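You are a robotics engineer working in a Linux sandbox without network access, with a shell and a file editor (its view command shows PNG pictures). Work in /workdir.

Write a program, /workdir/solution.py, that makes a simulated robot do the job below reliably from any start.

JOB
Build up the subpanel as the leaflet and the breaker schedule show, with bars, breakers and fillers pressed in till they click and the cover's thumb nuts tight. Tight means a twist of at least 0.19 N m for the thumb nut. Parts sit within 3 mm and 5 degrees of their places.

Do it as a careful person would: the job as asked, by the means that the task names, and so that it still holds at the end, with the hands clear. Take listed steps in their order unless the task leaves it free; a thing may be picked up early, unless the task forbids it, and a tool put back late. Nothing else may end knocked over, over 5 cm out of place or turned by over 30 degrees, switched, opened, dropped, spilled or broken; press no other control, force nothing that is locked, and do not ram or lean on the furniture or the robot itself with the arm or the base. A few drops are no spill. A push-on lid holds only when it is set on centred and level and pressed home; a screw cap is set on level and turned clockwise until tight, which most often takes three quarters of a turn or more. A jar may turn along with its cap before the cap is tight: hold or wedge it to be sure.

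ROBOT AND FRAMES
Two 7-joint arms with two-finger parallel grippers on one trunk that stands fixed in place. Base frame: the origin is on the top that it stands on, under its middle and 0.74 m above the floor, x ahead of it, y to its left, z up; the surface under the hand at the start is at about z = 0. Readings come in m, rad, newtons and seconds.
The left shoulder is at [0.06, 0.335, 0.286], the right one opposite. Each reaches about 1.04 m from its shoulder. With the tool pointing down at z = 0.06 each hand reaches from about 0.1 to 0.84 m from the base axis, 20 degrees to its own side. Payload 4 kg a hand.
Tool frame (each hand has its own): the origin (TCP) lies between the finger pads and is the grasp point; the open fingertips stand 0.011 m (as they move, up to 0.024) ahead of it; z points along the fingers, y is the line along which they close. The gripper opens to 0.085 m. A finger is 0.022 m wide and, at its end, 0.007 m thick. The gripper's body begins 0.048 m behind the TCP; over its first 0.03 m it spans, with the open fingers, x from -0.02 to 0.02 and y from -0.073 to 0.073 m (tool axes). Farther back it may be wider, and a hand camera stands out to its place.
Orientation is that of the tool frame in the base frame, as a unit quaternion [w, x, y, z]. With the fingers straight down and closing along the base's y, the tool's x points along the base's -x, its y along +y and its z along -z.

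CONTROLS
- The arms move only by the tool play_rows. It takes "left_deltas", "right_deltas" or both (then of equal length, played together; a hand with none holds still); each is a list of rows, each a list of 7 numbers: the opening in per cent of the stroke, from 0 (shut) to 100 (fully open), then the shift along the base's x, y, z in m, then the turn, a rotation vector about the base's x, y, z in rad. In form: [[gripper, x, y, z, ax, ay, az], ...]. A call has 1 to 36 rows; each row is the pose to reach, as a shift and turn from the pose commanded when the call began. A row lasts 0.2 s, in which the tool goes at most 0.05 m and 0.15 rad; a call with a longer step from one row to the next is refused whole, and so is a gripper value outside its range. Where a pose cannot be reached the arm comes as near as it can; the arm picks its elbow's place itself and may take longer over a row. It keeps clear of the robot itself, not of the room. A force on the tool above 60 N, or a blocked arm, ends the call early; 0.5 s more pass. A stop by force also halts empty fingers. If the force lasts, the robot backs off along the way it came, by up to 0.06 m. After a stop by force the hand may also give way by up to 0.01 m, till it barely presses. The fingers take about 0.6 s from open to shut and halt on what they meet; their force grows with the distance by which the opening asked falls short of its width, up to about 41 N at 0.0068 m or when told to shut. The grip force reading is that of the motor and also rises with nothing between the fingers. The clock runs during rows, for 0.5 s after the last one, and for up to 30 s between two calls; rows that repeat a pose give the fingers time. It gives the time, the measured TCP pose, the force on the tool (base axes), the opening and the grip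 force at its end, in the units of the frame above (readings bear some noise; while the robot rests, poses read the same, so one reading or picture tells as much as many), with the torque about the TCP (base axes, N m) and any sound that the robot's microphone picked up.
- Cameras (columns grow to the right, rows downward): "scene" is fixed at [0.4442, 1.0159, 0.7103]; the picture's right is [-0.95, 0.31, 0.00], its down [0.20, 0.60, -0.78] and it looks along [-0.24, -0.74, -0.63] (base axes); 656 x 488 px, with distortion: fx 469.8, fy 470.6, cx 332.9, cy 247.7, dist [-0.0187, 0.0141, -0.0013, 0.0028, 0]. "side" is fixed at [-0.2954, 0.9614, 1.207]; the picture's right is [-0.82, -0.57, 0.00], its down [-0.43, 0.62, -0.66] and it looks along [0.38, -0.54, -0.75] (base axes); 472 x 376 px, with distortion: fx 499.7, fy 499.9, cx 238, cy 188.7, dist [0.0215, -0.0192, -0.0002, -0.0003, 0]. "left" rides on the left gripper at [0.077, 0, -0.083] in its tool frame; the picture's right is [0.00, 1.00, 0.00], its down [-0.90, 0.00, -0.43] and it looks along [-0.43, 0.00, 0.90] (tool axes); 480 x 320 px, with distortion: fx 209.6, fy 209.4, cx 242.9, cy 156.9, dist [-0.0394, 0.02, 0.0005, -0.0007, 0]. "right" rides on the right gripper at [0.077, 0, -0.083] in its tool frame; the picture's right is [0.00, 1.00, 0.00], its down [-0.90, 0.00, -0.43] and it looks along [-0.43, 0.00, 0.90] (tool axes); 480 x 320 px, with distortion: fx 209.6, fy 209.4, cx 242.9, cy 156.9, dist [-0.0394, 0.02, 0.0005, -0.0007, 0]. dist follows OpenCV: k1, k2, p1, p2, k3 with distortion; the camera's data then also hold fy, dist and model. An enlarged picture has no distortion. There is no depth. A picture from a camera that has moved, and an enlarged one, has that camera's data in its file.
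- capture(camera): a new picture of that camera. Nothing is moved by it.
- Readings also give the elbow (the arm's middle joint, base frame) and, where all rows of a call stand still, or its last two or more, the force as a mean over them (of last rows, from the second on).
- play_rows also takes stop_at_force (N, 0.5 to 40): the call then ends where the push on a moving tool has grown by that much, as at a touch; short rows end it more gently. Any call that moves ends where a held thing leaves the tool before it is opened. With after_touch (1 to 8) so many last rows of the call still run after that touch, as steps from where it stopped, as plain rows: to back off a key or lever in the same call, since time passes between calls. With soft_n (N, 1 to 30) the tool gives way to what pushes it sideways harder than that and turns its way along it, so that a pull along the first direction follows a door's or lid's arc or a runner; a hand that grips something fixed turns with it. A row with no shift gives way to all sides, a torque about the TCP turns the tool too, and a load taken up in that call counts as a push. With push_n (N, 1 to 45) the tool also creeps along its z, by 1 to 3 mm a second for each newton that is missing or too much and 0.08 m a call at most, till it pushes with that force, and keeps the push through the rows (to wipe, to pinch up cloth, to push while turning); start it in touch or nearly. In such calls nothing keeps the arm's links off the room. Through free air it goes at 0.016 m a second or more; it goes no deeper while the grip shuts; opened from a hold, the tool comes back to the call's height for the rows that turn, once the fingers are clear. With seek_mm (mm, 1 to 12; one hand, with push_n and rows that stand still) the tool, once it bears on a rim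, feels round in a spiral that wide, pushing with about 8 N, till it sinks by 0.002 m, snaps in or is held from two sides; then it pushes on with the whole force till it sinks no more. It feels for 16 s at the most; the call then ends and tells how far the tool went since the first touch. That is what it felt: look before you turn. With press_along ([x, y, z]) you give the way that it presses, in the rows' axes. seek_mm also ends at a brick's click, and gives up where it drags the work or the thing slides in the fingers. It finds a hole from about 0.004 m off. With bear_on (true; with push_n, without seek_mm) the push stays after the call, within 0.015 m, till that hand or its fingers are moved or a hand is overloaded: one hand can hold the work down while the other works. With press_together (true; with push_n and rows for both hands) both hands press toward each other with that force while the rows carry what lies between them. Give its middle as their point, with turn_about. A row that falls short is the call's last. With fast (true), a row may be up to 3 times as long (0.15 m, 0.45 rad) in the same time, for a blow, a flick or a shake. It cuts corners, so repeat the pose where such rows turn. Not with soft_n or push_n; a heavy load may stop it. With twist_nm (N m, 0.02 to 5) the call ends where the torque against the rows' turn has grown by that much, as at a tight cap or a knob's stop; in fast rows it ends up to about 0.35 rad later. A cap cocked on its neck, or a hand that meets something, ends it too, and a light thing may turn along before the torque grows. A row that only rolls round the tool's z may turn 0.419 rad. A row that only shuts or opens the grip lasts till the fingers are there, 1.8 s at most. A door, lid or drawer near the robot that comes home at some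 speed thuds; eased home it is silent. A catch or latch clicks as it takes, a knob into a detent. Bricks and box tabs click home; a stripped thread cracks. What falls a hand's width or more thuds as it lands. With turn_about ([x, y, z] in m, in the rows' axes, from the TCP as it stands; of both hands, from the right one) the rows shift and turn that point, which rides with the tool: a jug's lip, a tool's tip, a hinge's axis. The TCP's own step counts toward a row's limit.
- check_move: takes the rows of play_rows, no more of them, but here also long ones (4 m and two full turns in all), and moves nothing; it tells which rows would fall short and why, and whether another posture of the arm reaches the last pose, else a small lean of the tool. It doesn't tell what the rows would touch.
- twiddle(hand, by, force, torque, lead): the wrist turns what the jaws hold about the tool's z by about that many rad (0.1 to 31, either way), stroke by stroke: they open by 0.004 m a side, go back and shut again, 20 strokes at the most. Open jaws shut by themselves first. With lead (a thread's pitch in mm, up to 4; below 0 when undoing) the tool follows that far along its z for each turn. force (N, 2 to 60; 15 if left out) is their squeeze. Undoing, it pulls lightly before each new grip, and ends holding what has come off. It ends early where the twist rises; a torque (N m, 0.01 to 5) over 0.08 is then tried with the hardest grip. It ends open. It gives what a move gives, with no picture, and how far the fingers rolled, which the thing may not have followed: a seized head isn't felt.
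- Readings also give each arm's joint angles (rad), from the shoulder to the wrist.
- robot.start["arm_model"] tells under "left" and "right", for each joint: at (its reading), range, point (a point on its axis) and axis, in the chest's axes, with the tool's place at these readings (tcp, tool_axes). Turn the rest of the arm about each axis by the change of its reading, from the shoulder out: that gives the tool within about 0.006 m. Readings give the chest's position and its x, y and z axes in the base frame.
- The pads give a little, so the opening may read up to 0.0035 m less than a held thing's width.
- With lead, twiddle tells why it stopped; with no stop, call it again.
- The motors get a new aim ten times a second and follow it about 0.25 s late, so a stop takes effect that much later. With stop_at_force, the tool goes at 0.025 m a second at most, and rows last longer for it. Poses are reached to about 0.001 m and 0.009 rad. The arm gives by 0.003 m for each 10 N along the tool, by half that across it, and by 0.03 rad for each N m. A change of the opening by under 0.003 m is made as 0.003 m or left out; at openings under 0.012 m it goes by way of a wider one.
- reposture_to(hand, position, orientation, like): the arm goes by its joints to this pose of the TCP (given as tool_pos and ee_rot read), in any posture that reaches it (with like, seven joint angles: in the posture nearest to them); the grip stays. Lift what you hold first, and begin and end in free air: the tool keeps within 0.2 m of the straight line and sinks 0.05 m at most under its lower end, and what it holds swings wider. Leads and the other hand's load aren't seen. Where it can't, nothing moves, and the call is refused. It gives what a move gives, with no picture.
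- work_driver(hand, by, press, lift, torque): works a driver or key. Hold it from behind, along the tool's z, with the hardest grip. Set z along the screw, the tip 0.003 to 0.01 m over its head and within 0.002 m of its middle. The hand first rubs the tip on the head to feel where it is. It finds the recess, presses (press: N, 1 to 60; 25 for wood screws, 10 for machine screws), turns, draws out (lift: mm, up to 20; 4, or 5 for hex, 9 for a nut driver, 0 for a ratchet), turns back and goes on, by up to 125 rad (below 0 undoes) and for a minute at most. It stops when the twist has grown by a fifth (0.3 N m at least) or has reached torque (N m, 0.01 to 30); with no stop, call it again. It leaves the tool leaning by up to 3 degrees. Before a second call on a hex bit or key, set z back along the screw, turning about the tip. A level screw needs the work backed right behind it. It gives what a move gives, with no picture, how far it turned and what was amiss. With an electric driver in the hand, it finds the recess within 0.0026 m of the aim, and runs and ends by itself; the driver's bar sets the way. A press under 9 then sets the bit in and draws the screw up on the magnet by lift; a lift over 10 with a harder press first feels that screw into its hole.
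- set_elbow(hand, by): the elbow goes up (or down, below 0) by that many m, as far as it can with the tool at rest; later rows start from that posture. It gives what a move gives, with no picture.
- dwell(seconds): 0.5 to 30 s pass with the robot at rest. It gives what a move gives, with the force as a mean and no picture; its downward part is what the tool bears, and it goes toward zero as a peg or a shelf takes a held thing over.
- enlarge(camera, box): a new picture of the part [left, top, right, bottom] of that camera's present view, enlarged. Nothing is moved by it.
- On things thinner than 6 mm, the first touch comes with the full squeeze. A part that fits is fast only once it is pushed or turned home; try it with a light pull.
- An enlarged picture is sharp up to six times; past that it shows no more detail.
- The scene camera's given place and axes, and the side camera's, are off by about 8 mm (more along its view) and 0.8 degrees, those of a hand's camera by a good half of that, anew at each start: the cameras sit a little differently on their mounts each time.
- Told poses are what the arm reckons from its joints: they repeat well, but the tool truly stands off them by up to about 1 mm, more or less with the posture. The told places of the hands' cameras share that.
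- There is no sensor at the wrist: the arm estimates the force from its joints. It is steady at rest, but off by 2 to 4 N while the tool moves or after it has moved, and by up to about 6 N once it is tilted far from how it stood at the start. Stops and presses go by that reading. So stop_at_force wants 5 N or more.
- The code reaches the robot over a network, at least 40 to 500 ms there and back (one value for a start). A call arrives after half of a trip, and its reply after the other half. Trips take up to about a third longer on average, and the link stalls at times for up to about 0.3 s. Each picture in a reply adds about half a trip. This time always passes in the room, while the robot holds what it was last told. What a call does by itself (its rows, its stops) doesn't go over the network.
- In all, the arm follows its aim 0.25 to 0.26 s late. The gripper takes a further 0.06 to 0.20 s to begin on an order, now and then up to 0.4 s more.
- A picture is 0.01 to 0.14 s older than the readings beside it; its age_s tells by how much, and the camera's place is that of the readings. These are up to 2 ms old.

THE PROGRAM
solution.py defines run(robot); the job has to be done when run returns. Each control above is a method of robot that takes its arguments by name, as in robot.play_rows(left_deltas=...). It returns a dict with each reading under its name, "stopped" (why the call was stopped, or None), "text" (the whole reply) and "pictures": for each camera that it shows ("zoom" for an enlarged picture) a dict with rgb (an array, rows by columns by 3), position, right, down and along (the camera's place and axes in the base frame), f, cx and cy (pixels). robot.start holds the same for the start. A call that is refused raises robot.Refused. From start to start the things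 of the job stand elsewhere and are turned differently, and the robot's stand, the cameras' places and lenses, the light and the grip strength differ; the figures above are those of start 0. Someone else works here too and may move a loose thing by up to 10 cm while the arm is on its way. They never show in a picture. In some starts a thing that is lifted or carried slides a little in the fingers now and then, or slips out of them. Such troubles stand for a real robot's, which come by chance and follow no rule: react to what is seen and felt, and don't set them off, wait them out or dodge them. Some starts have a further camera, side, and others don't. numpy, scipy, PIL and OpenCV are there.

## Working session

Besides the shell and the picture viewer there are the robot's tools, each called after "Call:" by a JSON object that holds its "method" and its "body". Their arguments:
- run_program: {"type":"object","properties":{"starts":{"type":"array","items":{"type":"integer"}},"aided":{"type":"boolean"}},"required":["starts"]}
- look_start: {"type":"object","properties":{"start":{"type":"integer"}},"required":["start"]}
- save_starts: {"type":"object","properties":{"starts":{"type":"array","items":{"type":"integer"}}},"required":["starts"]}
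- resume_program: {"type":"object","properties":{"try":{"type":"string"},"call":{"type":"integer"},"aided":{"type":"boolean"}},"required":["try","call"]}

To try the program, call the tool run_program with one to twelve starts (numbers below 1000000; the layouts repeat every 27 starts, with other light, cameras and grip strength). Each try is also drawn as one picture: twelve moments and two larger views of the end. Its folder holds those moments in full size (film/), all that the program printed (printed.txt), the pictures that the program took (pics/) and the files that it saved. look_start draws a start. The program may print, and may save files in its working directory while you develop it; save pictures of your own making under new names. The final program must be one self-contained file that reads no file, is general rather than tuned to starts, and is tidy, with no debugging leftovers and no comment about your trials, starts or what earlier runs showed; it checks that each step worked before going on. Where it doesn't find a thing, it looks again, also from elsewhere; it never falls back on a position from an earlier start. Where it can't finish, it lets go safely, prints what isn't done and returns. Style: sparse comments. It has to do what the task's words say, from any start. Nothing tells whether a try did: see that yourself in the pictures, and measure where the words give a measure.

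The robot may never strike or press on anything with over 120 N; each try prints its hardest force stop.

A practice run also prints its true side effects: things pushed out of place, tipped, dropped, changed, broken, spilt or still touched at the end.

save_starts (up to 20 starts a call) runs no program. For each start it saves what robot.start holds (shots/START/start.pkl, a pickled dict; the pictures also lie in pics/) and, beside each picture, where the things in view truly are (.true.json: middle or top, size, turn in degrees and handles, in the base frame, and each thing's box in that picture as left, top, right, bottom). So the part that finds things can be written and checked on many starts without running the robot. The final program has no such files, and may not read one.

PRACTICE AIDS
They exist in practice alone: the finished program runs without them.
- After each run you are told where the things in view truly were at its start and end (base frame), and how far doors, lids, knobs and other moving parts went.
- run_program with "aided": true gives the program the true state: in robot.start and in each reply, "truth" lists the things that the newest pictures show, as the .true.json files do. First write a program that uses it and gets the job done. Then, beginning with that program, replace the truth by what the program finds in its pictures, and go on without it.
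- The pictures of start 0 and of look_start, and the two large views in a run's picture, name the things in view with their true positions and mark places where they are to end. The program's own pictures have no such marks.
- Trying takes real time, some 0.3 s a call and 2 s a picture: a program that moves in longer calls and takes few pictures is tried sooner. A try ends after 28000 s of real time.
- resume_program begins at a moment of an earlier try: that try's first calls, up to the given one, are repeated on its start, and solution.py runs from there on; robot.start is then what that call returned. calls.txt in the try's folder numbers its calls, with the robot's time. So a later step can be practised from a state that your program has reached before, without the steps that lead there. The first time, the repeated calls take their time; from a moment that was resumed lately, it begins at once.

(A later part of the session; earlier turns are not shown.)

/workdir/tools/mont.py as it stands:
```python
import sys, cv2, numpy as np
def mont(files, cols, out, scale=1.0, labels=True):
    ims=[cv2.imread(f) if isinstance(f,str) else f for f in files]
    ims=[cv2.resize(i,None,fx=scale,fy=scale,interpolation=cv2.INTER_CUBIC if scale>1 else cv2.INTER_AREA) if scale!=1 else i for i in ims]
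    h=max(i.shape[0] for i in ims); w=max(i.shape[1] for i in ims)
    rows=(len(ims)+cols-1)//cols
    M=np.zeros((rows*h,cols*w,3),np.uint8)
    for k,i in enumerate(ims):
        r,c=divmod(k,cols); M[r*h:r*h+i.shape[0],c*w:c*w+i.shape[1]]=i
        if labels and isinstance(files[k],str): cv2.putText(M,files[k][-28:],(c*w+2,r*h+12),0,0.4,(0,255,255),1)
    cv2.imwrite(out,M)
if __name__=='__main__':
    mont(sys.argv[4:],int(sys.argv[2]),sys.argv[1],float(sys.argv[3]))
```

View /workdir/v/a.png

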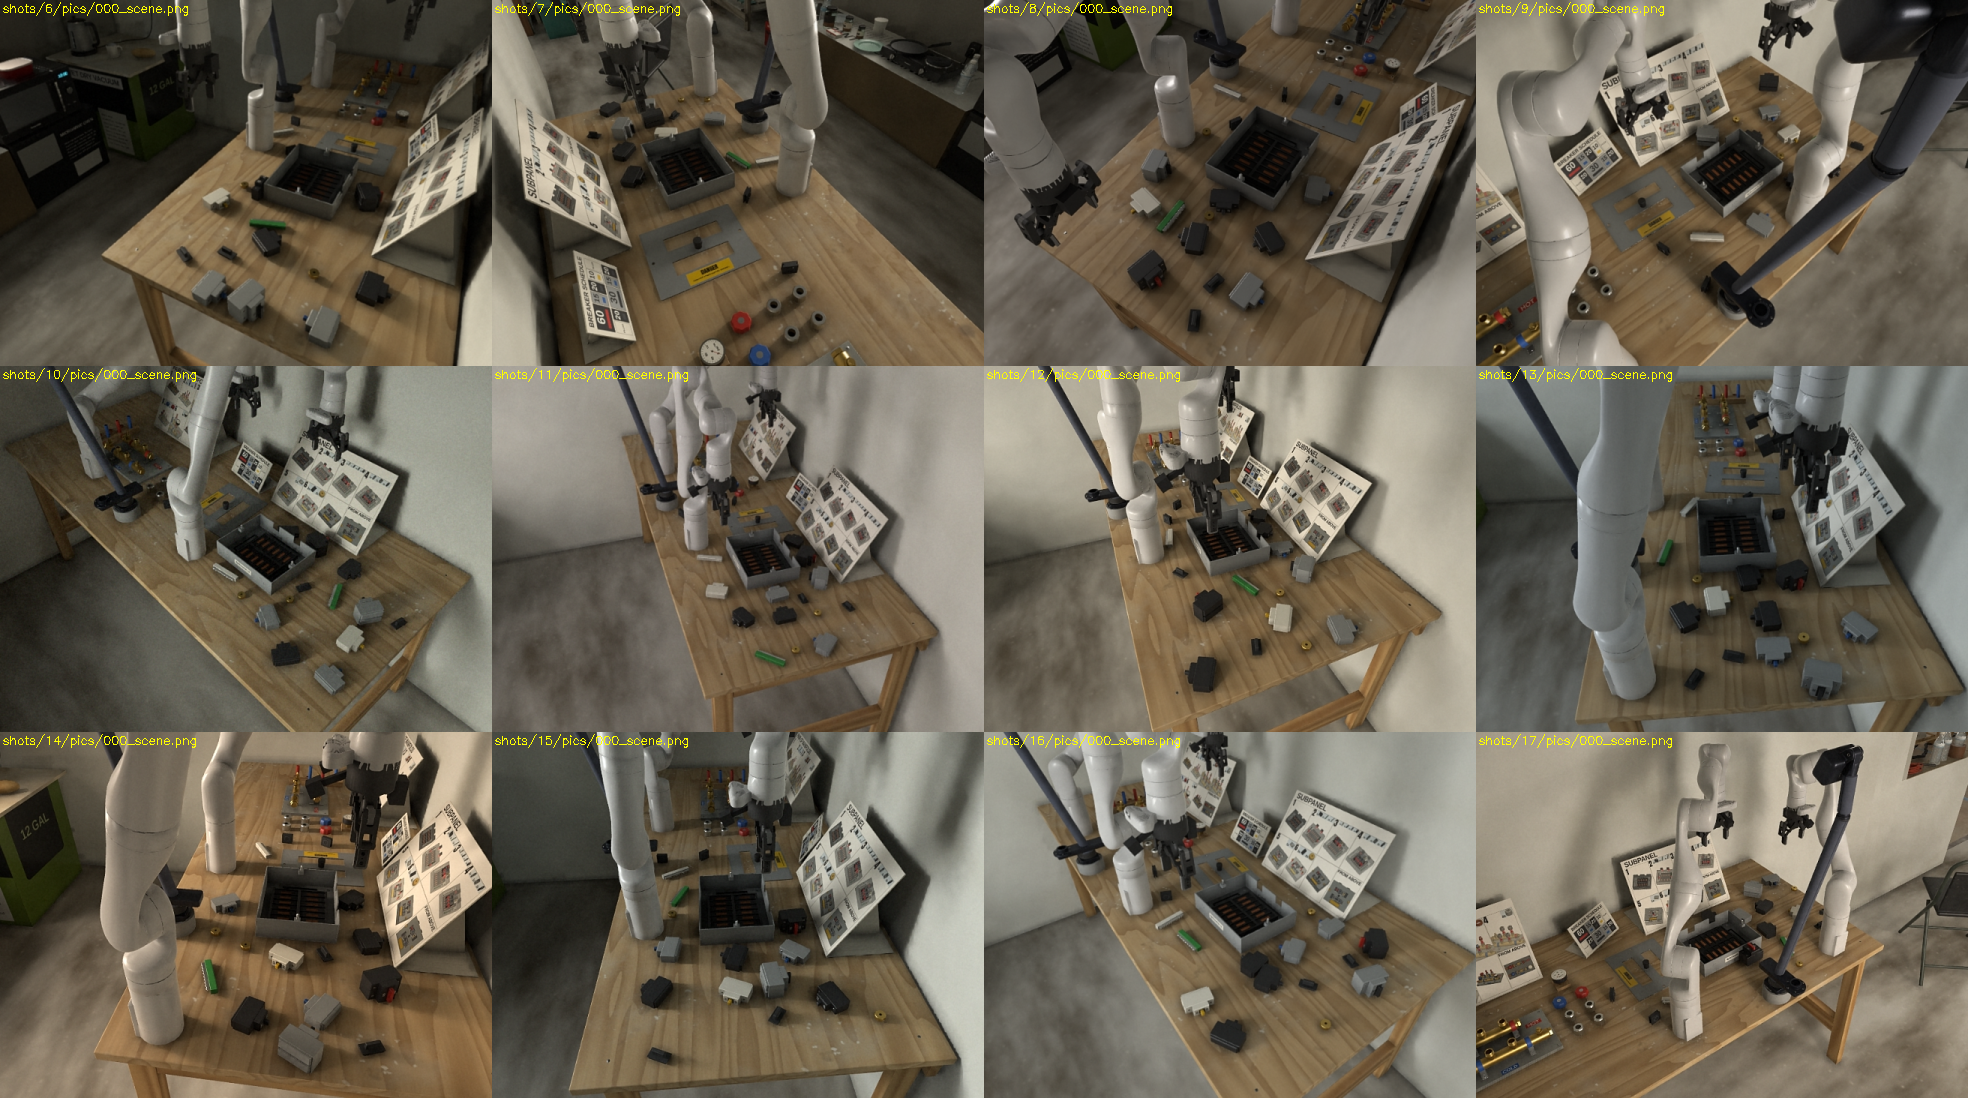

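View /workdir/v/b.png

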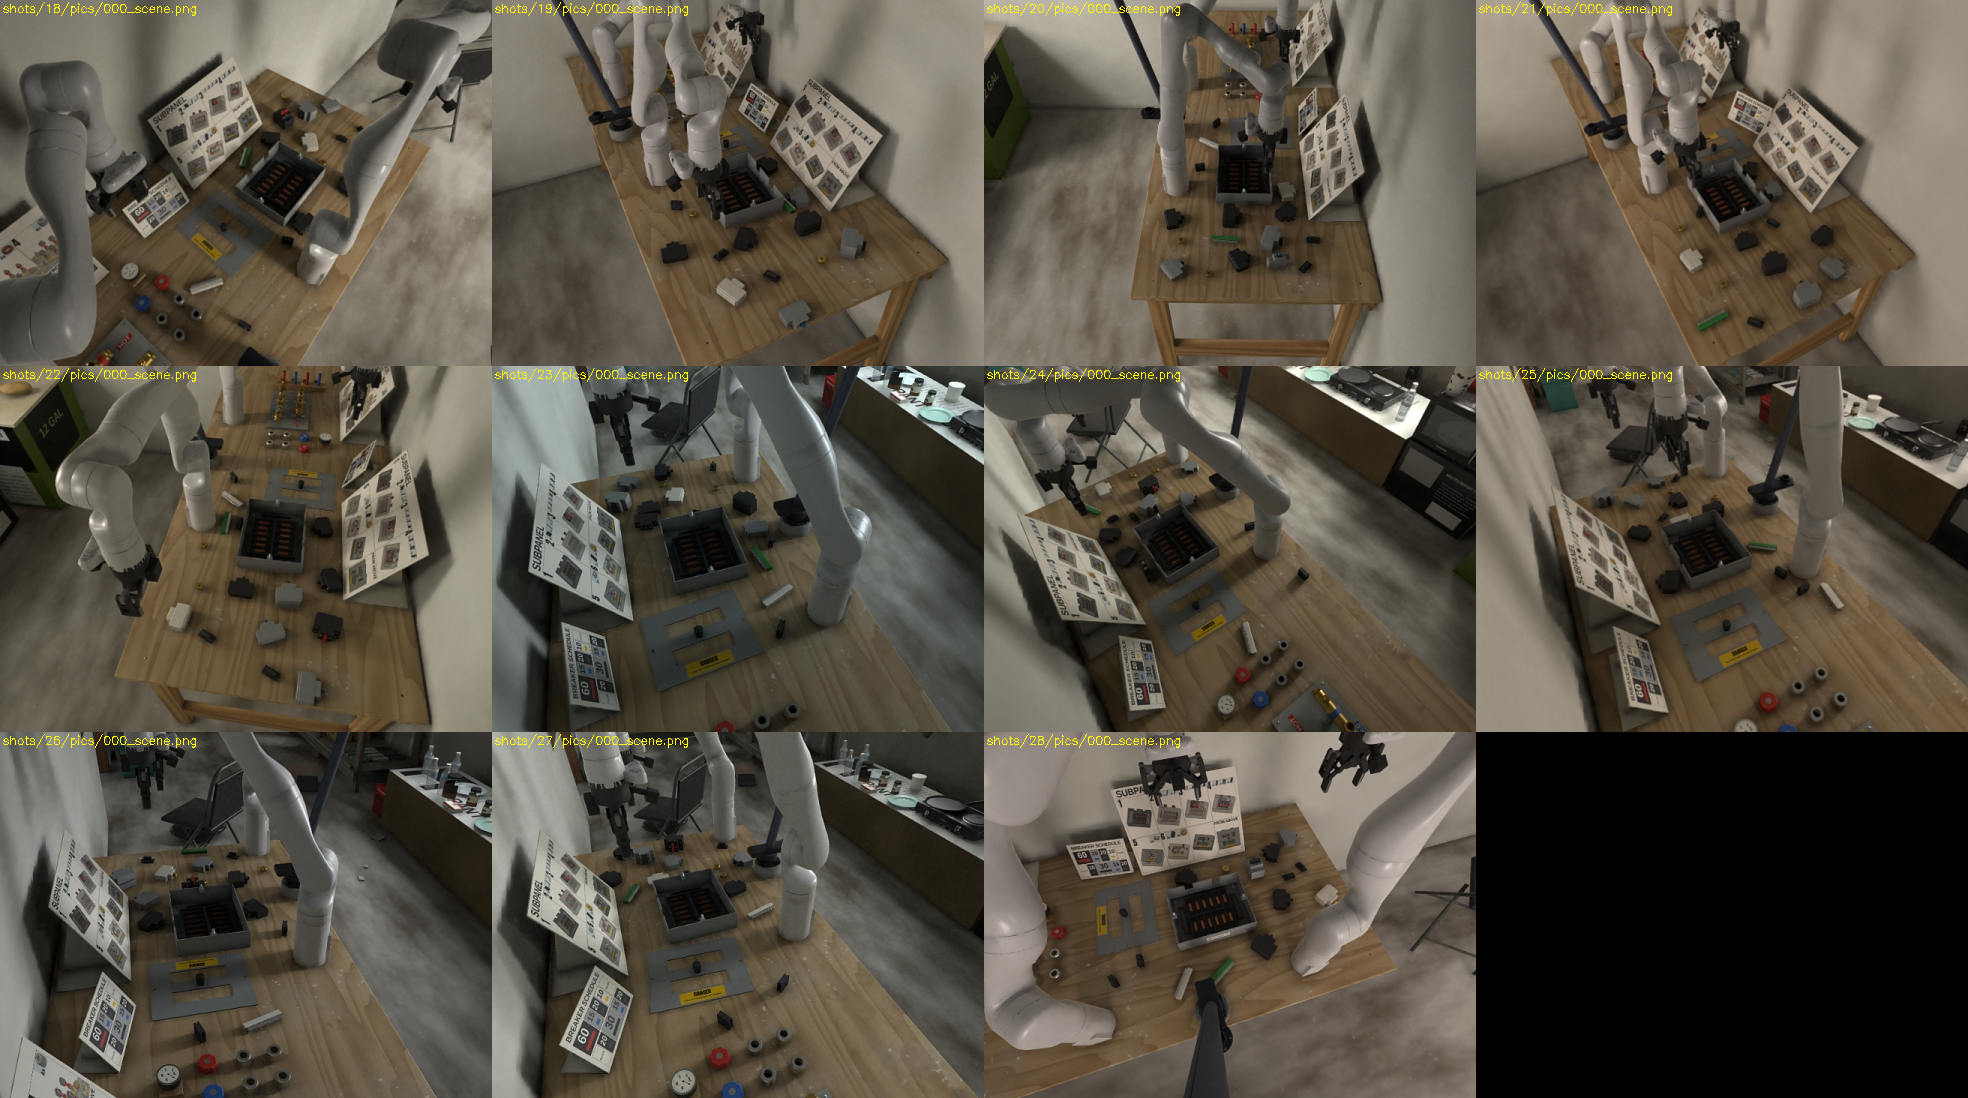

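```bash
cd /workdir; mkdir -p src; cat > src/exp_lib.py <<'E'
import numpy as np, cv2, pickle, time
from scipy.spatial.transform import Rotation as Rot

def quat2R(q): return Rot.from_quat([q[1],q[2],q[3],q[0]]).as_matrix()
def R2quat(R):
    q=Rot.from_matrix(R).as_quat(); return [float(q[3]),float(q[0]),float(q[1]),float(q[2])]
def rx(a): return Rot.from_rotvec([a,0,0]).as_matrix()
def ry(a): return Rot.from_rotvec([0,a,0]).as_matrix()
def rz(a): return Rot.from_rotvec([0,0,a]).as_matrix()
DOWN=np.diag([-1.,1.,-1.])
D=np.radians
class Arm:
    def __init__(s,robot,h):
        s.r=robot; s.h=h; s.last=robot.start; s.sync(); s.g=100. if s.w>0.08 else 0.
    def sync(s):
        s.p=s.mp.copy(); s.R=s.mR.copy()
    @property
    def mp(s): return np.array(s.last[s.h+'_tool_pos'],float)
    @property
    def mR(s): return quat2R(s.last[s.h+'_ee_rot'])
    @property
    def w(s): return s.last[s.h+'_grip_width']
    @property
    def F(s): return np.array(s.last[s.h+'_wrist_force'])
    @property
    def q(s): return np.array(s.last[s.h+'_joint angles'])
    def go(s,p=None,R=None,g=None,step=0.04,astep=0.13,hold=0,**kw):
        p=s.p if p is None else np.array(p,float); R=s.R if R is None else R
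        if g is not None: s.g=g
        while True:
            dp=p-s.p; rv=Rot.from_matrix(R@s.R.T).as_rotvec()
            n=max(1,int(np.ceil(max(np.linalg.norm(dp)/step,np.linalg.norm(rv)/astep))))
            m=min(n,36-hold)
            rows=[[s.g,*(dp*k/n),*(rv*k/n)] for k in range(1,m+1)]
            rows+=[rows[-1]]*hold
            rows=[[float(x) for x in r] for r in rows]
            s.last=s.r.play_rows(**{s.h+'_deltas':rows},**kw)
            s.p=s.p+dp*m/n; s.R=Rot.from_rotvec(rv*m/n).as_matrix()@s.R
            if s.last['stopped']:
                print('STOP',s.last['stopped']); s.sync(); break
            if m==n: break
        return s.last
def save(name,pic):
    cv2.imwrite(name+'.png',pic['rgb'][...,::-1])
    pickle.dump(pic,open(name+'.pkl','wb'))
E
cat > src/e1.py <<'E'
def run(robot):
    L=Arm(robot,'left'); Rr=Arm(robot,'right')
    print([m for m in dir(robot) if not m.startswith('_')])
    print(robot.start.get('truth'))
    t=time.time()
    r=L.go([0.42,0.07,0.33],ry(D(-30))@DOWN)
    print(time.time()-t, r['text'], list(r.keys()), list(r['pictures']))
    t=time.time()
    r=robot.capture(camera='left'); print(time.time()-t,r['text'],list(r.keys()))
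    save('a_full',r['pictures']['left'])
    for i,b in enumerate([[80,0,400,240],[100,20,260,130],[220,20,380,130],[100,120,260,230],[220,120,380,230]]):
        t=time.time()
        r=robot.enlarge(camera='left',box=b); print(time.time()-t,r['text'],{k:(v if k!='rgb' else v.shape) for k,v in r['pictures']['zoom'].items()})
        save('a_%d'%i,r['pictures']['zoom'])
    r=L.go([0.40,0.45,0.25],ry(D(-25))@DOWN)
    r=robot.capture(camera='left')
    save('b_full',r['pictures']['left'])
    r=robot.enlarge(camera='left',box=[120,60,360,240]); save('b_0',r['pictures']['zoom'])
    print(r['text'])
E
cat src/exp_lib.py src/e1.py > solution.py
```

```text
(no output)
```

Call:
{"method": "run_program", "body": {"starts": [0], "aided": true}}

```text
start 0: the program ran to its end; ended at 9 s after 10 calls; force stops 0; side effects: none; picture: runs/003_start0/film.png
truly, at the start (base frame, m): cable entry middle [0.186, 0.512, 0.017], turned 34.0 degrees; cable entry middle [0.36, 0.561, 0.017], turned -59.0 degrees; subpanel cover middle [0.378, 0.378, 0.016], turned 174.0 degrees; double breaker middle [0.291, -0.302, 0.025], turned -112.0 degrees; single breaker middle [0.317, -0.181, 0.012], turned 3.0 degrees; single breaker middle [0.163, 0.063, 0.012], turned 106.0 degrees; single breaker middle [0.397, -0.086, 0.012], turned 85.0 degrees; single breaker middle [0.5, -0.319, 0.012], turned -124.0 degrees; double breaker middle [0.421, -0.249, 0.025], turned -90.0 degrees; single breaker middle [0.072, -0.096, 0.012], turned -169.0 degrees; single breaker middle [0.554, -0.161, 0.012], turned 35.0 degrees; neutral bar middle [0.119, 0.215, 0.007], turned 105.0 degrees; ground bar middle [0.501, -0.04, 0.007], turned 150.0 degrees; filler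 plate middle [0.101, -0.238, 0.012], turned 63.0 degrees; thumb nut middle [0.168, -0.025, 0.008], turned -75.0 degrees; filler plate middle [0.297, -0.087, 0.012], turned 96.0 degrees
truly, at the end (base frame, m): cable entry middle [0.186, 0.512, 0.017], turned 34.0 degrees; cable entry middle [0.36, 0.561, 0.017], turned -59.0 degrees; subpanel cover middle [0.378, 0.378, 0.016], turned 174.0 degrees; double breaker middle [0.291, -0.302, 0.025], turned -112.0 degrees; single breaker middle [0.317, -0.181, 0.012], turned 3.0 degrees; single breaker middle [0.163, 0.063, 0.012], turned 106.0 degrees; single breaker middle [0.397, -0.086, 0.012], turned 85.0 degrees; single breaker middle [0.5, -0.319, 0.012], turned -124.0 degrees; double breaker middle [0.421, -0.249, 0.025], turned -90.0 degrees; single breaker middle [0.072, -0.096, 0.012], turned -169.0 degrees; single breaker middle [0.554, -0.161, 0.012], turned 35.0 degrees; neutral bar middle [0.119, 0.215, 0.007], turned 105.0 degrees; ground bar middle [0.501, -0.04, 0.007], turned 150.0 degrees; filler plate middle [0.101, -0.238, 0.012], turned 63.0 degrees; thumb nut middle [0.168, -0.025, 0.008], turned -75.0 degrees; filler plate middle [0.297, -0.087, 0.012], turned 96.0 degrees
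.03, 0.0]
right_grip_width: 0.0851
right_gripper_force: 0.0
right_joint angles: [-0.009, 0.367, -0.672, 1.534, 0.232, 1.321, 2.454]
right_elbow: [0.2071, -0.338, 0.6799]
left joints allow a turn about the tool's z of: [1.222, -5.061]
chest position: [0.0001, -0.0001, 0.286]
chest axes: [[1.0, 0.0, 0.0], [0.0, 1.0, 0.0], [0.0, 0.0, 1.0]] ['stopped', 'text', 'time_s', 'left_tool_pos', 'left_ee_rot', 'left_wrist_force', 'left_ft_torque', 'left_grip_width', 'left_gripper_force', 'left_joint angles', 'left_elbow', 'right_tool_pos', 'right_ee_rot', 'right_wrist_force', 'right_ft_torque', 'right_grip_width', 'right_gripper_force', 'right_joint angles', 'right_elbow', "left joints allow a turn about the tool's z of", 'chest position', 'chest axes', 'truth', 'pictures'] []
0.48316454887390137 taken ['stopped', 'text', 'taken', 'truth', 'pictures']
0.38604044914245605 1.30 times; it has an f, cx and cy of its own {'position': array([0.3112, 0.0699, 0.3643]), 'right': array([-2.0e-04,  1.0e+00, -2.4e-03]), 'down': array([0.5702, 0.0021, 0.8215]), 'along': array([ 0.8215, -0.0011, -0.5702]), 'f': 273.5, 'cx': 243.3, 'cy': 209.3, 'age_s': 0.034, 'rgb': (320, 480, 3)}
0.373441219329834 2.84 times; it has an f, cx and cy of its own {'position': array([0.3112, 0.0699, 0.3643]), 'right': array([-2.0e-04,  1.0e+00, -2.3e-03]), 'down': array([0.5703, 0.002 , 0.8214]), 'along': array([ 0.8214, -0.0011, -0.5703]), 'f': 594.5, 'cx': 421.5, 'cy': 396.3, 'age_s': 0.035, 'rgb': (320, 480, 3)}
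0.3390944004058838 2.83 times; it has an f, cx and cy of its own {'position': array([0.3112, 0.0699, 0.3643]), 'right': array([-2.0e-04,  1.0e+00, -2.2e-03]), 'down': array([0.5704, 0.0019, 0.8213]), 'along': array([ 0.8213, -0.001 , -0.5704]), 'f': 593.1, 'cx': 74.4, 'cy': 396.1, 'age_s': 0.036, 'rgb': (320, 480, 3)}
0.3348672389984131 2.86 times; it has an f, cx and cy of its own {'position': array([0.3112, 0.0699, 0.3643]), 'right': array([-3.0e-04,  1.0e+00, -2.2e-03]), 'down': array([0.5704, 0.0019, 0.8213]), 'along': array([ 0.8213, -0.001 , -0.5704]), 'f': 599.8, 'cx': 422.8, 'cy': 107.3, 'age_s': 0.046, 'rgb': (320, 480, 3)}
0.32298851013183594 2.86 times; it has an f, cx and cy of its own {'position': array([0.3112, 0.0699, 0.3643]), 'right': array([-2.0e-04,  1.0e+00, -2.2e-03]), 'down': array([0.5704, 0.0019, 0.8213]), 'along': array([ 0.8213, -0.001 , -0.5704]), 'f': 599.4, 'cx': 73.4, 'cy': 107.3, 'age_s': 0.03, 'rgb': (320, 480, 3)}
1.75 times; it has an f, cx and cy of its own
```

```bash
cd /workdir; ls -R runs/003_start0 | head -60; head -c 3000 runs/003_start0/printed.txt; cat runs/003_start0/calls.txt; cd runs/003_start0; python3 ../../tools/mont.py ../../v/a.png 2 2 a_1.png a_2.png a_3.png a_4.png;  python3 ../../tools/mont.py ../../v/b.png 2 2 a_full.png a_0.png b_full.png b_0.png
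```

```text
runs/003_start0:
a_0.pkl
a_0.png
a_1.pkl
a_1.png
a_2.pkl
a_2.png
a_3.pkl
a_3.png
a_4.pkl
a_4.png
a_full.pkl
a_full.png
b_0.pkl
b_0.png
b_full.pkl
b_full.png
calls.txt
film
film.png
pics
printed.txt
solution.py

runs/003_start0/film:
00_0s.png
01_0s.png
02_0s.png
03_8s.png
04_8s.png
05_8s.png
06_8s.png
07_8s.png
08_8s.png
09_9s.png
10_9s.png
11_9s.png

runs/003_start0/pics:
000_left.json
000_left.png
000_right.json
000_right.png
000_scene.json
000_scene.png
000_side.json
000_side.png
002_left.json
002_left.png
003_zoom.json
003_zoom.png
004_zoom.json
004_zoom.png
005_zoom.json
005_zoom.png
006_zoom.json
006_zoom.png
007_zoom.json
007_zoom.png
010_left.json
['Refused', 'start']
[{'name': 'cable entry', 'centre': [0.186, 0.512, 0.017], 'size': [0.038, 0.013, 0.034], 'yaw': 34.0, 'tilt': 0, 'foot_top_z': [0.0, 0.034]}, {'name': 'cable entry', 'centre': [0.36, 0.561, 0.017], 'size': [0.038, 0.013, 0.034], 'yaw': -59.0, 'tilt': 0, 'foot_top_z': [0.0, 0.034]}, {'name': 'subpanel cover', 'centre': [0.378, 0.378, 0.016], 'size': [0.265, 0.21, 0.031], 'yaw': 174.0, 'tilt': 0, 'foot_top_z': [0.0, 0.031]}, {'name': 'double breaker', 'centre': [0.291, -0.302, 0.025], 'size': [0.05, 0.076, 0.071], 'yaw': -112.0, 'tilt': 90, 'foot_top_z': [0.0, 0.05]}, {'name': 'single breaker', 'centre': [0.317, -0.181, 0.012], 'size': [0.025, 0.076, 0.071], 'yaw': 3.0, 'tilt': 90, 'foot_top_z': [0.0, 0.025]}, {'name': 'single breaker', 'centre': [0.163, 0.063, 0.012], 'size': [0.025, 0.076, 0.071], 'yaw': 106.0, 'tilt': 90, 'foot_top_z': [0.0, 0.025]}, {'name': 'single breaker', 'centre': [0.397, -0.086, 0.012], 'size': [0.025, 0.076, 0.071], 'yaw': 85.0, 'tilt': 90, 'foot_top_z': [0.0, 0.025]}, {'name': 'single breaker', 'centre': [0.5, -0.319, 0.012], 'size': [0.025, 0.076, 0.071], 'yaw':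 -124.0, 'tilt': 90, 'foot_top_z': [0.0, 0.025]}, {'name': 'double breaker', 'centre': [0.421, -0.249, 0.025], 'size': [0.05, 0.076, 0.071], 'yaw': -90.0, 'tilt': 90, 'foot_top_z': [0.0, 0.05]}, {'name': 'single breaker', 'centre': [0.072, -0.096, 0.012], 'size': [0.025, 0.076, 0.071], 'yaw': -169.0, 'tilt': 90, 'foot_top_z': [0.0, 0.025]}, {'name': 'single breaker', 'centre': [0.554, -0.161, 0.012], 'size': [0.025, 0.076, 0.071], 'yaw': 35.0, 'tilt': 90, 'foot_top_z': [0.0, 0.025]}, {'name': 'neutral bar', 'centre': [0.119, 0.215, 0.007], 'size': [0.014, 0.1, 0.024], 'yaw': 105.0, 'tilt': 90, 'foot_top_z': [0.0, 0.014]}, {'name': 'ground bar', 'centre': [0.501, -0.04, 0.007], 'size': [0.014, 0.1, 0.024], 'yaw': 150.0, 'tilt': 90, 'foot_top_z': [0.0, 0.014]}, {'name': 'filler plate', 'centre': [0.101, -0.238, 0.012], 'size': [0.025, 0.048, 0.023], 'yaw': 63.0, 'tilt': 0, 'foot_top_z': [0.0, 0.023]}, {'name': 'thumb nut', 'centre': [0.168, -0.025, 0.008], 'size': [0.026, 0.026, 0.015], 'yaw': -75.0, 'tilt': 0, 'foot_top_z': [0.0, 0.015]}, {'name': 'filler plate', 'centre': [0.297, -0.087, 0.012], 'size': [0.025, 0.048, 0.023], 'yaw': 96.0, 'tilt': 0, 'foot_top_z': [0.0, 0.023]}]
0.5547587871551514 time_s: 1.7
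left_tool_pos: [0.4196, 0.0698, 0.3303]
left_ee_rot: [0.257, -0.001, 0.966, -0.001]
left_wrist_force: [-0.6, -0.1, 1.4]
left_ft_torque: [-0.1, 0.14, 0.09]
left_grip_width: 0.0851
left_gripper_force: 0.1
left_joint angles: [0.37, 0.119, -0.586, 1.813, 0.585, 0.984, 1.929]
left_elbow: [0.1051, 0.3191, 0.7041]
right_tool_pos: [0.4384, -0.1396, 0.2945]
right_ee_rot: [0.0, 0.0, 1.0, 0.0]
right_wrist_force: [-0.2, -0.2, -0.1]
right_ft_torque: [0.03, -0.03, 0.0]
right_grip_width: 0.0851
right_gripper_force: 0.0
right_joint angles: [-0.009, 0.367, -0.672, 1.534, 0.232, 1.321, 2.454]
right_elbow: [0.2071, -0.338, 0.6799]
left joints allow a turn 1 1.7 s play_rows
2 2.0 s capture
3 2.6 s enlarge
4 3.1 s enlarge
5 3.6 s enlarge
6 4.1 s enlarge
7 4.5 s enlarge
8 8.2 s play_rows
9 8.5 s capture
10 9.0 s enlarge
```

View /workdir/v/b.png

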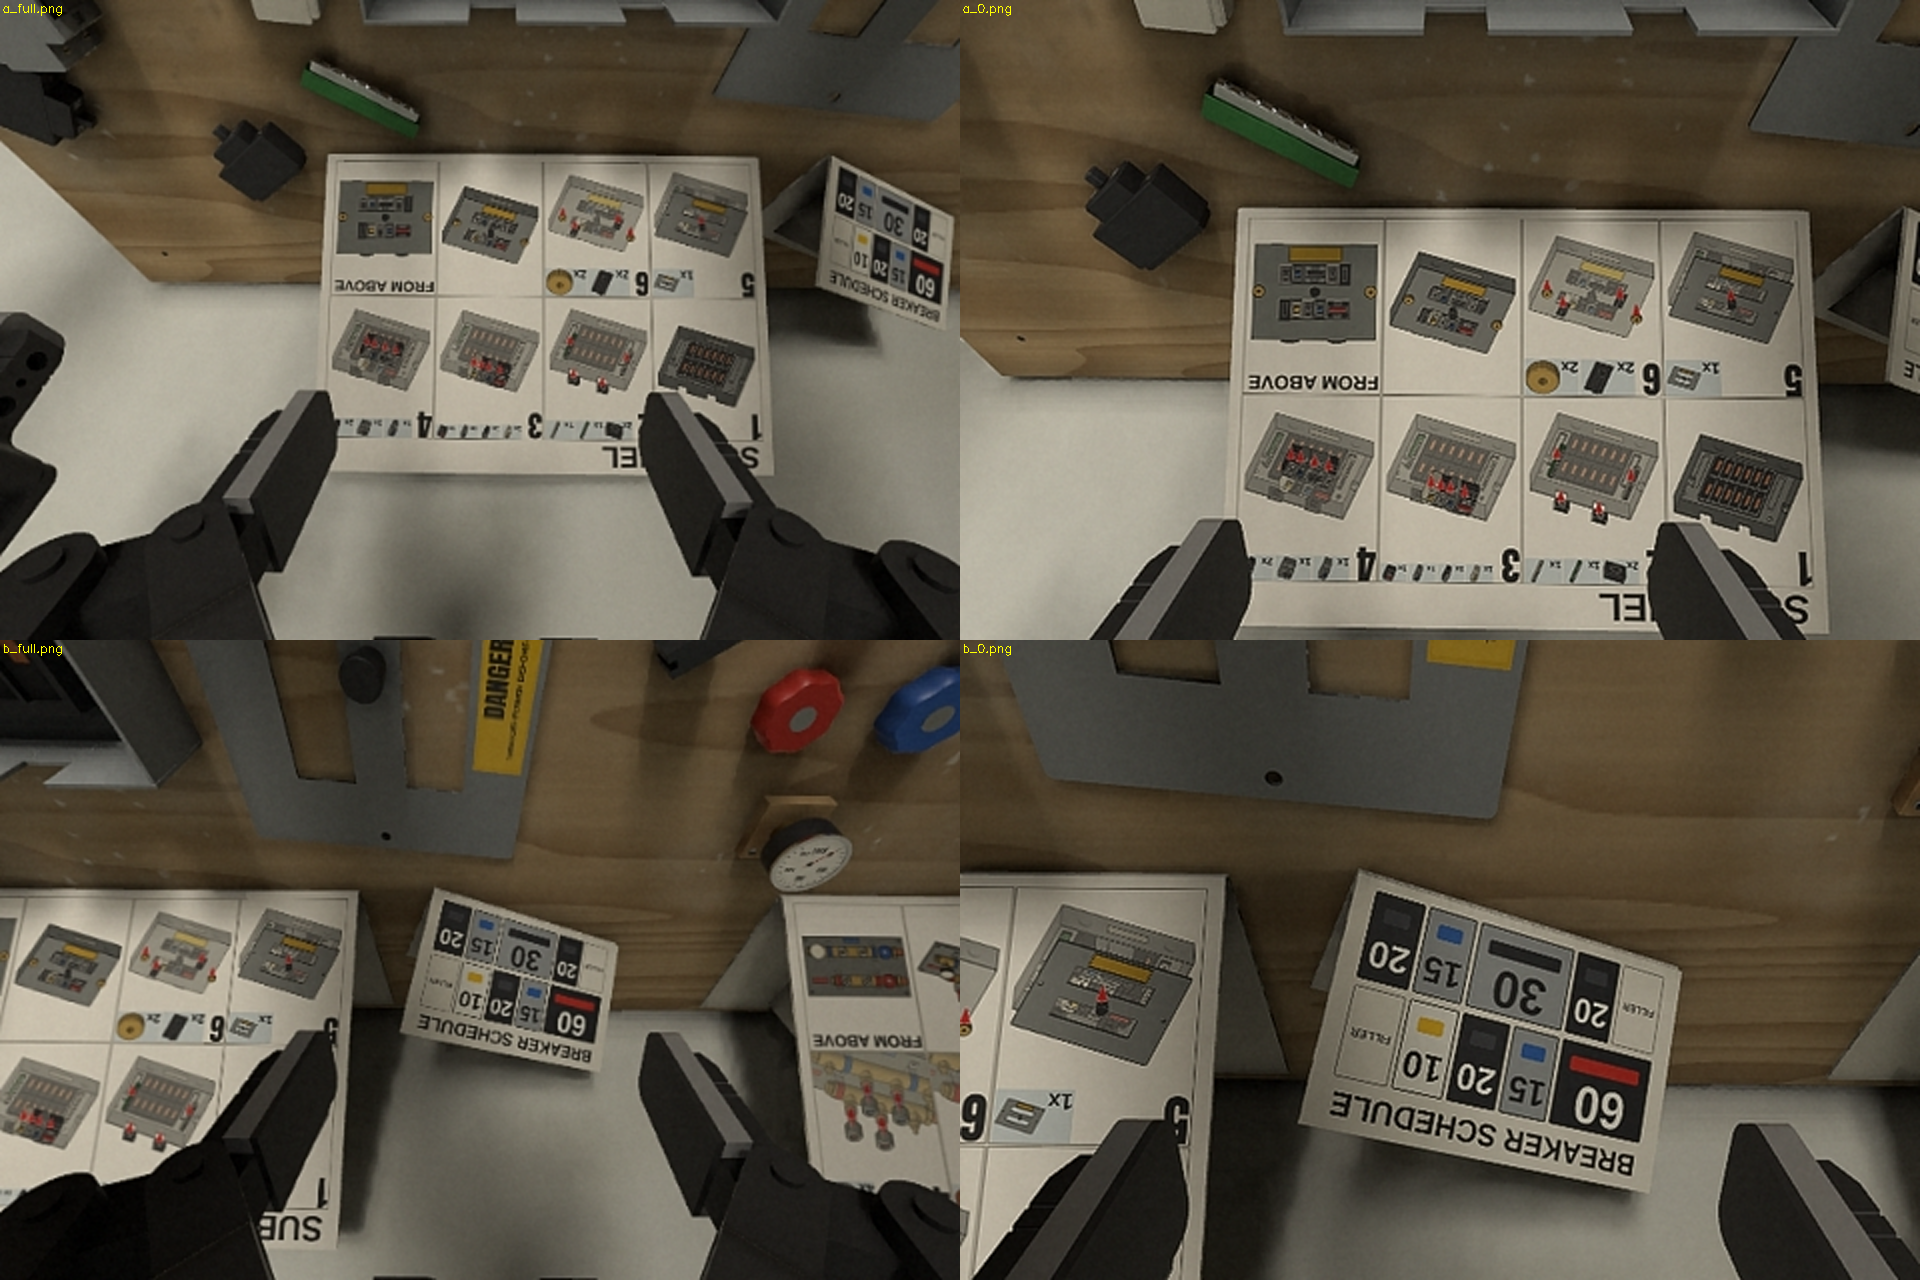

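View /workdir/runs/003_start0/film.png

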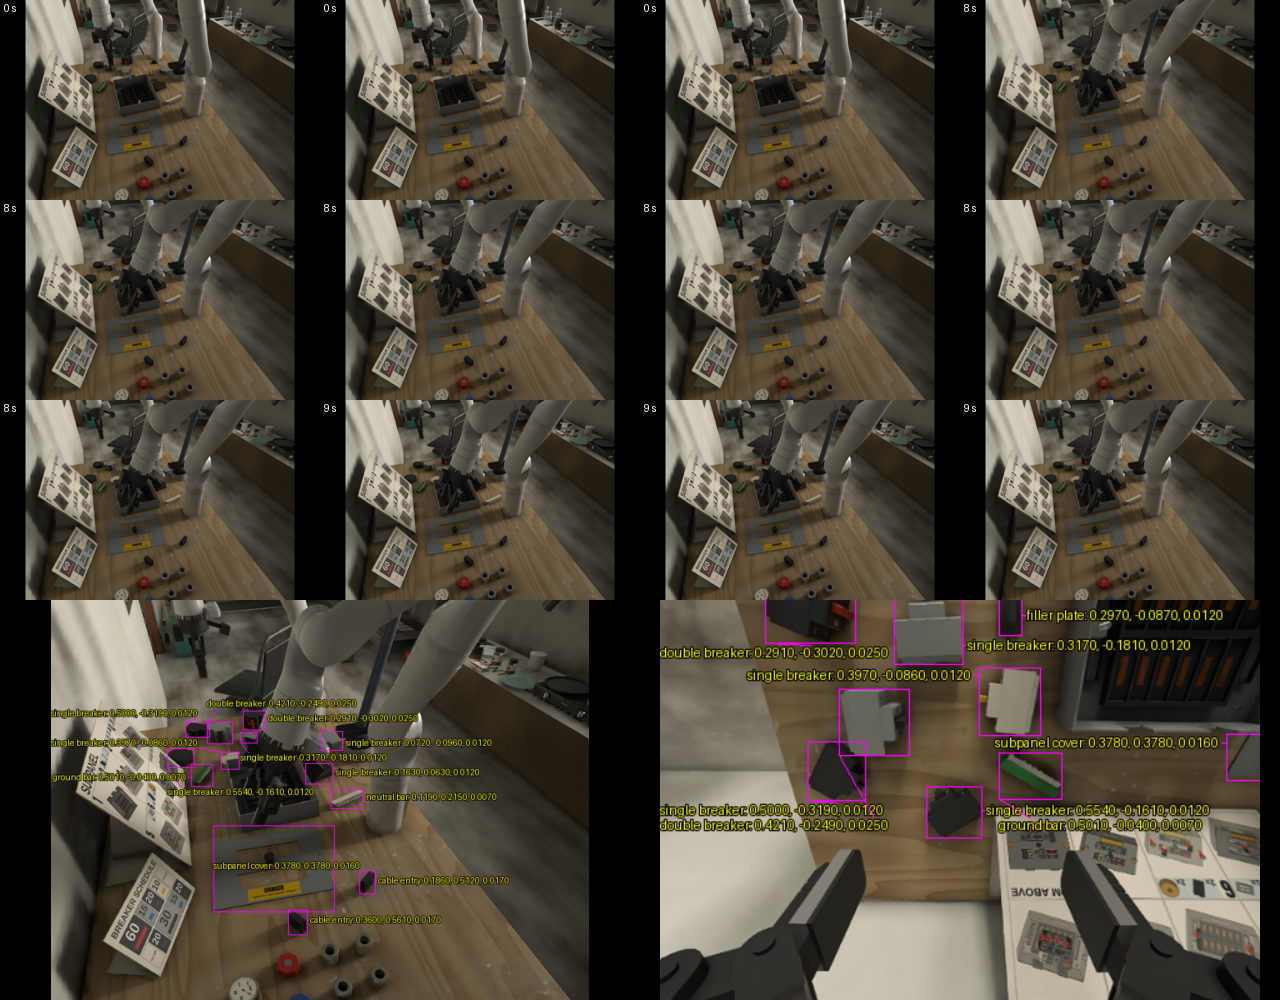

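```bash
cd /workdir; cat >> src/exp_lib.py <<'E'
def proj(pic,P):
    P=np.atleast_2d(P)-np.array(pic['position'])
    z=P@np.array(pic['along'])
    return np.stack([pic['cx']+pic['f']*(P@np.array(pic['right']))/z,pic['cy']+pic.get('fy',pic['f'])*(P@np.array(pic['down']))/z],1)
CAM=np.array([0.077,0,-0.083]); CAL=np.array([-0.43,0,0.9027])
def lookat(arm,target,dist,R):
    arm.go(np.array(target)-R@(CAM+dist*CAL),R)
def zoom(robot,cam,u,v,z):
    w,h=240/z,160/z
    u=np.clip(u,w,480-w); v=np.clip(v,h,320-h)
    return robot.enlarge(camera=cam,box=[int(u-w),int(v-h),int(u+w),int(v+h)])['pictures']['zoom']
E
cat > src/e1.py <<'E'
def run(robot):
    L=Arm(robot,'left'); Rr=Arm(robot,'right')
    Rr.go([0.35,-0.35,0.35])
    r=L.go([0.42,0.07,0.33],ry(D(-30))@DOWN)
    for i,u in enumerate([352,298,244,191]):
        for j,v in enumerate([185,113]):
            save('c_%d_%d'%(j,i),zoom(robot,'left',u,v,4.3))
    r=L.go([0.47,0.07,0.35],ry(D(-33))@DOWN)
    p=robot.capture(camera='left')['pictures']['left']; save('d_full',p)
    for i,u in enumerate([365,305,244,185]):
        save('d_%d'%(i),zoom(robot,'left',u,170,4))
    # box
    Rv=ry(D(25.5))@DOWN
    lookat(L,[0.32,0.11,0.03],0.33,Rv)
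    p=robot.capture(camera='left')['pictures']['left']; save('e_full',p)
    for i,(u,v) in enumerate([(200,125),(285,125),(200,190),(285,190)]):
        save('e_%d'%i,zoom(robot,'left',u,v,4))
    save('e_m',zoom(robot,'left',243,157,2))
    lookat(L,[0.32,0.11,0.03],0.33,ry(D(-15))@DOWN)
    save('f_m',zoom(robot,'left',243,157,2))
    for i,(u,v) in enumerate([(200,125),(285,125),(200,190),(285,190)]):
        save('f_%d'%i,zoom(robot,'left',u,v,4))
    lookat(L,[0.32,0.11,0.03],0.33,rz(D(-90))@ry(D(-15))@DOWN)
    save('g_m',zoom(robot,'left',243,157,2))
    for i,(u,v) in enumerate([(200,125),(285,125),(200,190),(285,190)]):
        save('g_%d'%i,zoom(robot,'left',u,v,4))
E
cat src/exp_lib.py src/e1.py > solution.py
```

```text
(no output)
```

Call:
{"method": "run_program", "body": {"starts": [0], "aided": true}}

```text
start 0: the program ran to its end; ended at 30 s after 35 calls; force stops 0; side effects: none; picture: runs/004_start0/film.png
truly, at the start (base frame, m): cable entry middle [0.186, 0.512, 0.017], turned 34.0 degrees; cable entry middle [0.36, 0.561, 0.017], turned -59.0 degrees; subpanel cover middle [0.378, 0.378, 0.016], turned 174.0 degrees; double breaker middle [0.291, -0.302, 0.025], turned -112.0 degrees; single breaker middle [0.317, -0.181, 0.012], turned 3.0 degrees; single breaker middle [0.163, 0.063, 0.012], turned 106.0 degrees; single breaker middle [0.397, -0.086, 0.012], turned 85.0 degrees; single breaker middle [0.5, -0.319, 0.012], turned -124.0 degrees; double breaker middle [0.421, -0.249, 0.025], turned -90.0 degrees; single breaker middle [0.072, -0.096, 0.012], turned -169.0 degrees; single breaker middle [0.554, -0.161, 0.012], turned 35.0 degrees; neutral bar middle [0.119, 0.215, 0.007], turned 105.0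 degrees; ground bar middle [0.501, -0.04, 0.007], turned 150.0 degrees; filler plate middle [0.101, -0.238, 0.012], turned 63.0 degrees; thumb nut middle [0.168, -0.025, 0.008], turned -75.0 degrees; filler plate middle [0.297, -0.087, 0.012], turned 96.0 degrees
truly, at the end (base frame, m): cable entry middle [0.186, 0.512, 0.017], turned 34.0 degrees; cable entry middle [0.36, 0.561, 0.017], turned -59.0 degrees; subpanel cover middle [0.378, 0.378, 0.016], turned 174.0 degrees; double breaker middle [0.291, -0.302, 0.025], turned -112.0 degrees; single breaker middle [0.317, -0.181, 0.012], turned 3.0 degrees; single breaker middle [0.163, 0.063, 0.012], turned 106.0 degrees; single breaker middle [0.397, -0.086, 0.012], turned 85.0 degrees; single breaker middle [0.5, -0.319, 0.012], turned -124.0 degrees; double breaker middle [0.421, -0.249, 0.025], turned -90.0 degrees; single breaker middle [0.072, -0.096, 0.012], turned -169.0 degrees; single breaker middle [0.554, -0.161, 0.012], turned 35.0 degrees; neutral bar middle [0.119, 0.215, 0.007], turned 105.0 degrees; ground bar middle [0.501, -0.04, 0.007], turned 150.0 degrees; filler plate middle [0.101, -0.238, 0.012], turned 63.0 degrees; thumb nut middle [0.168, -0.025, 0.008], turned -75.0 degrees; filler plate middle [0.297, -0.087, 0.012], turned 96.0 degrees
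```

```bash
cd /workdir/runs/004_start0; python3 - <<'E'
import sys; sys.path.insert(0,'/workdir/tools')
from mont import *
def L(n): return cv2.imread(n+'.png')[::-1,::-1].copy()
mont([L('d_%d'%i) for i in range(4)],2,'/workdir/v/a.png',2)
mont([L('c_1_%d'%i) for i in range(4)],2,'/workdir/v/b.png',2)
mont(['e_m.png','f_m.png','g_m.png','e_full.png'],2,'/workdir/v/c.png',2)
E
```

```text
(no output)
```

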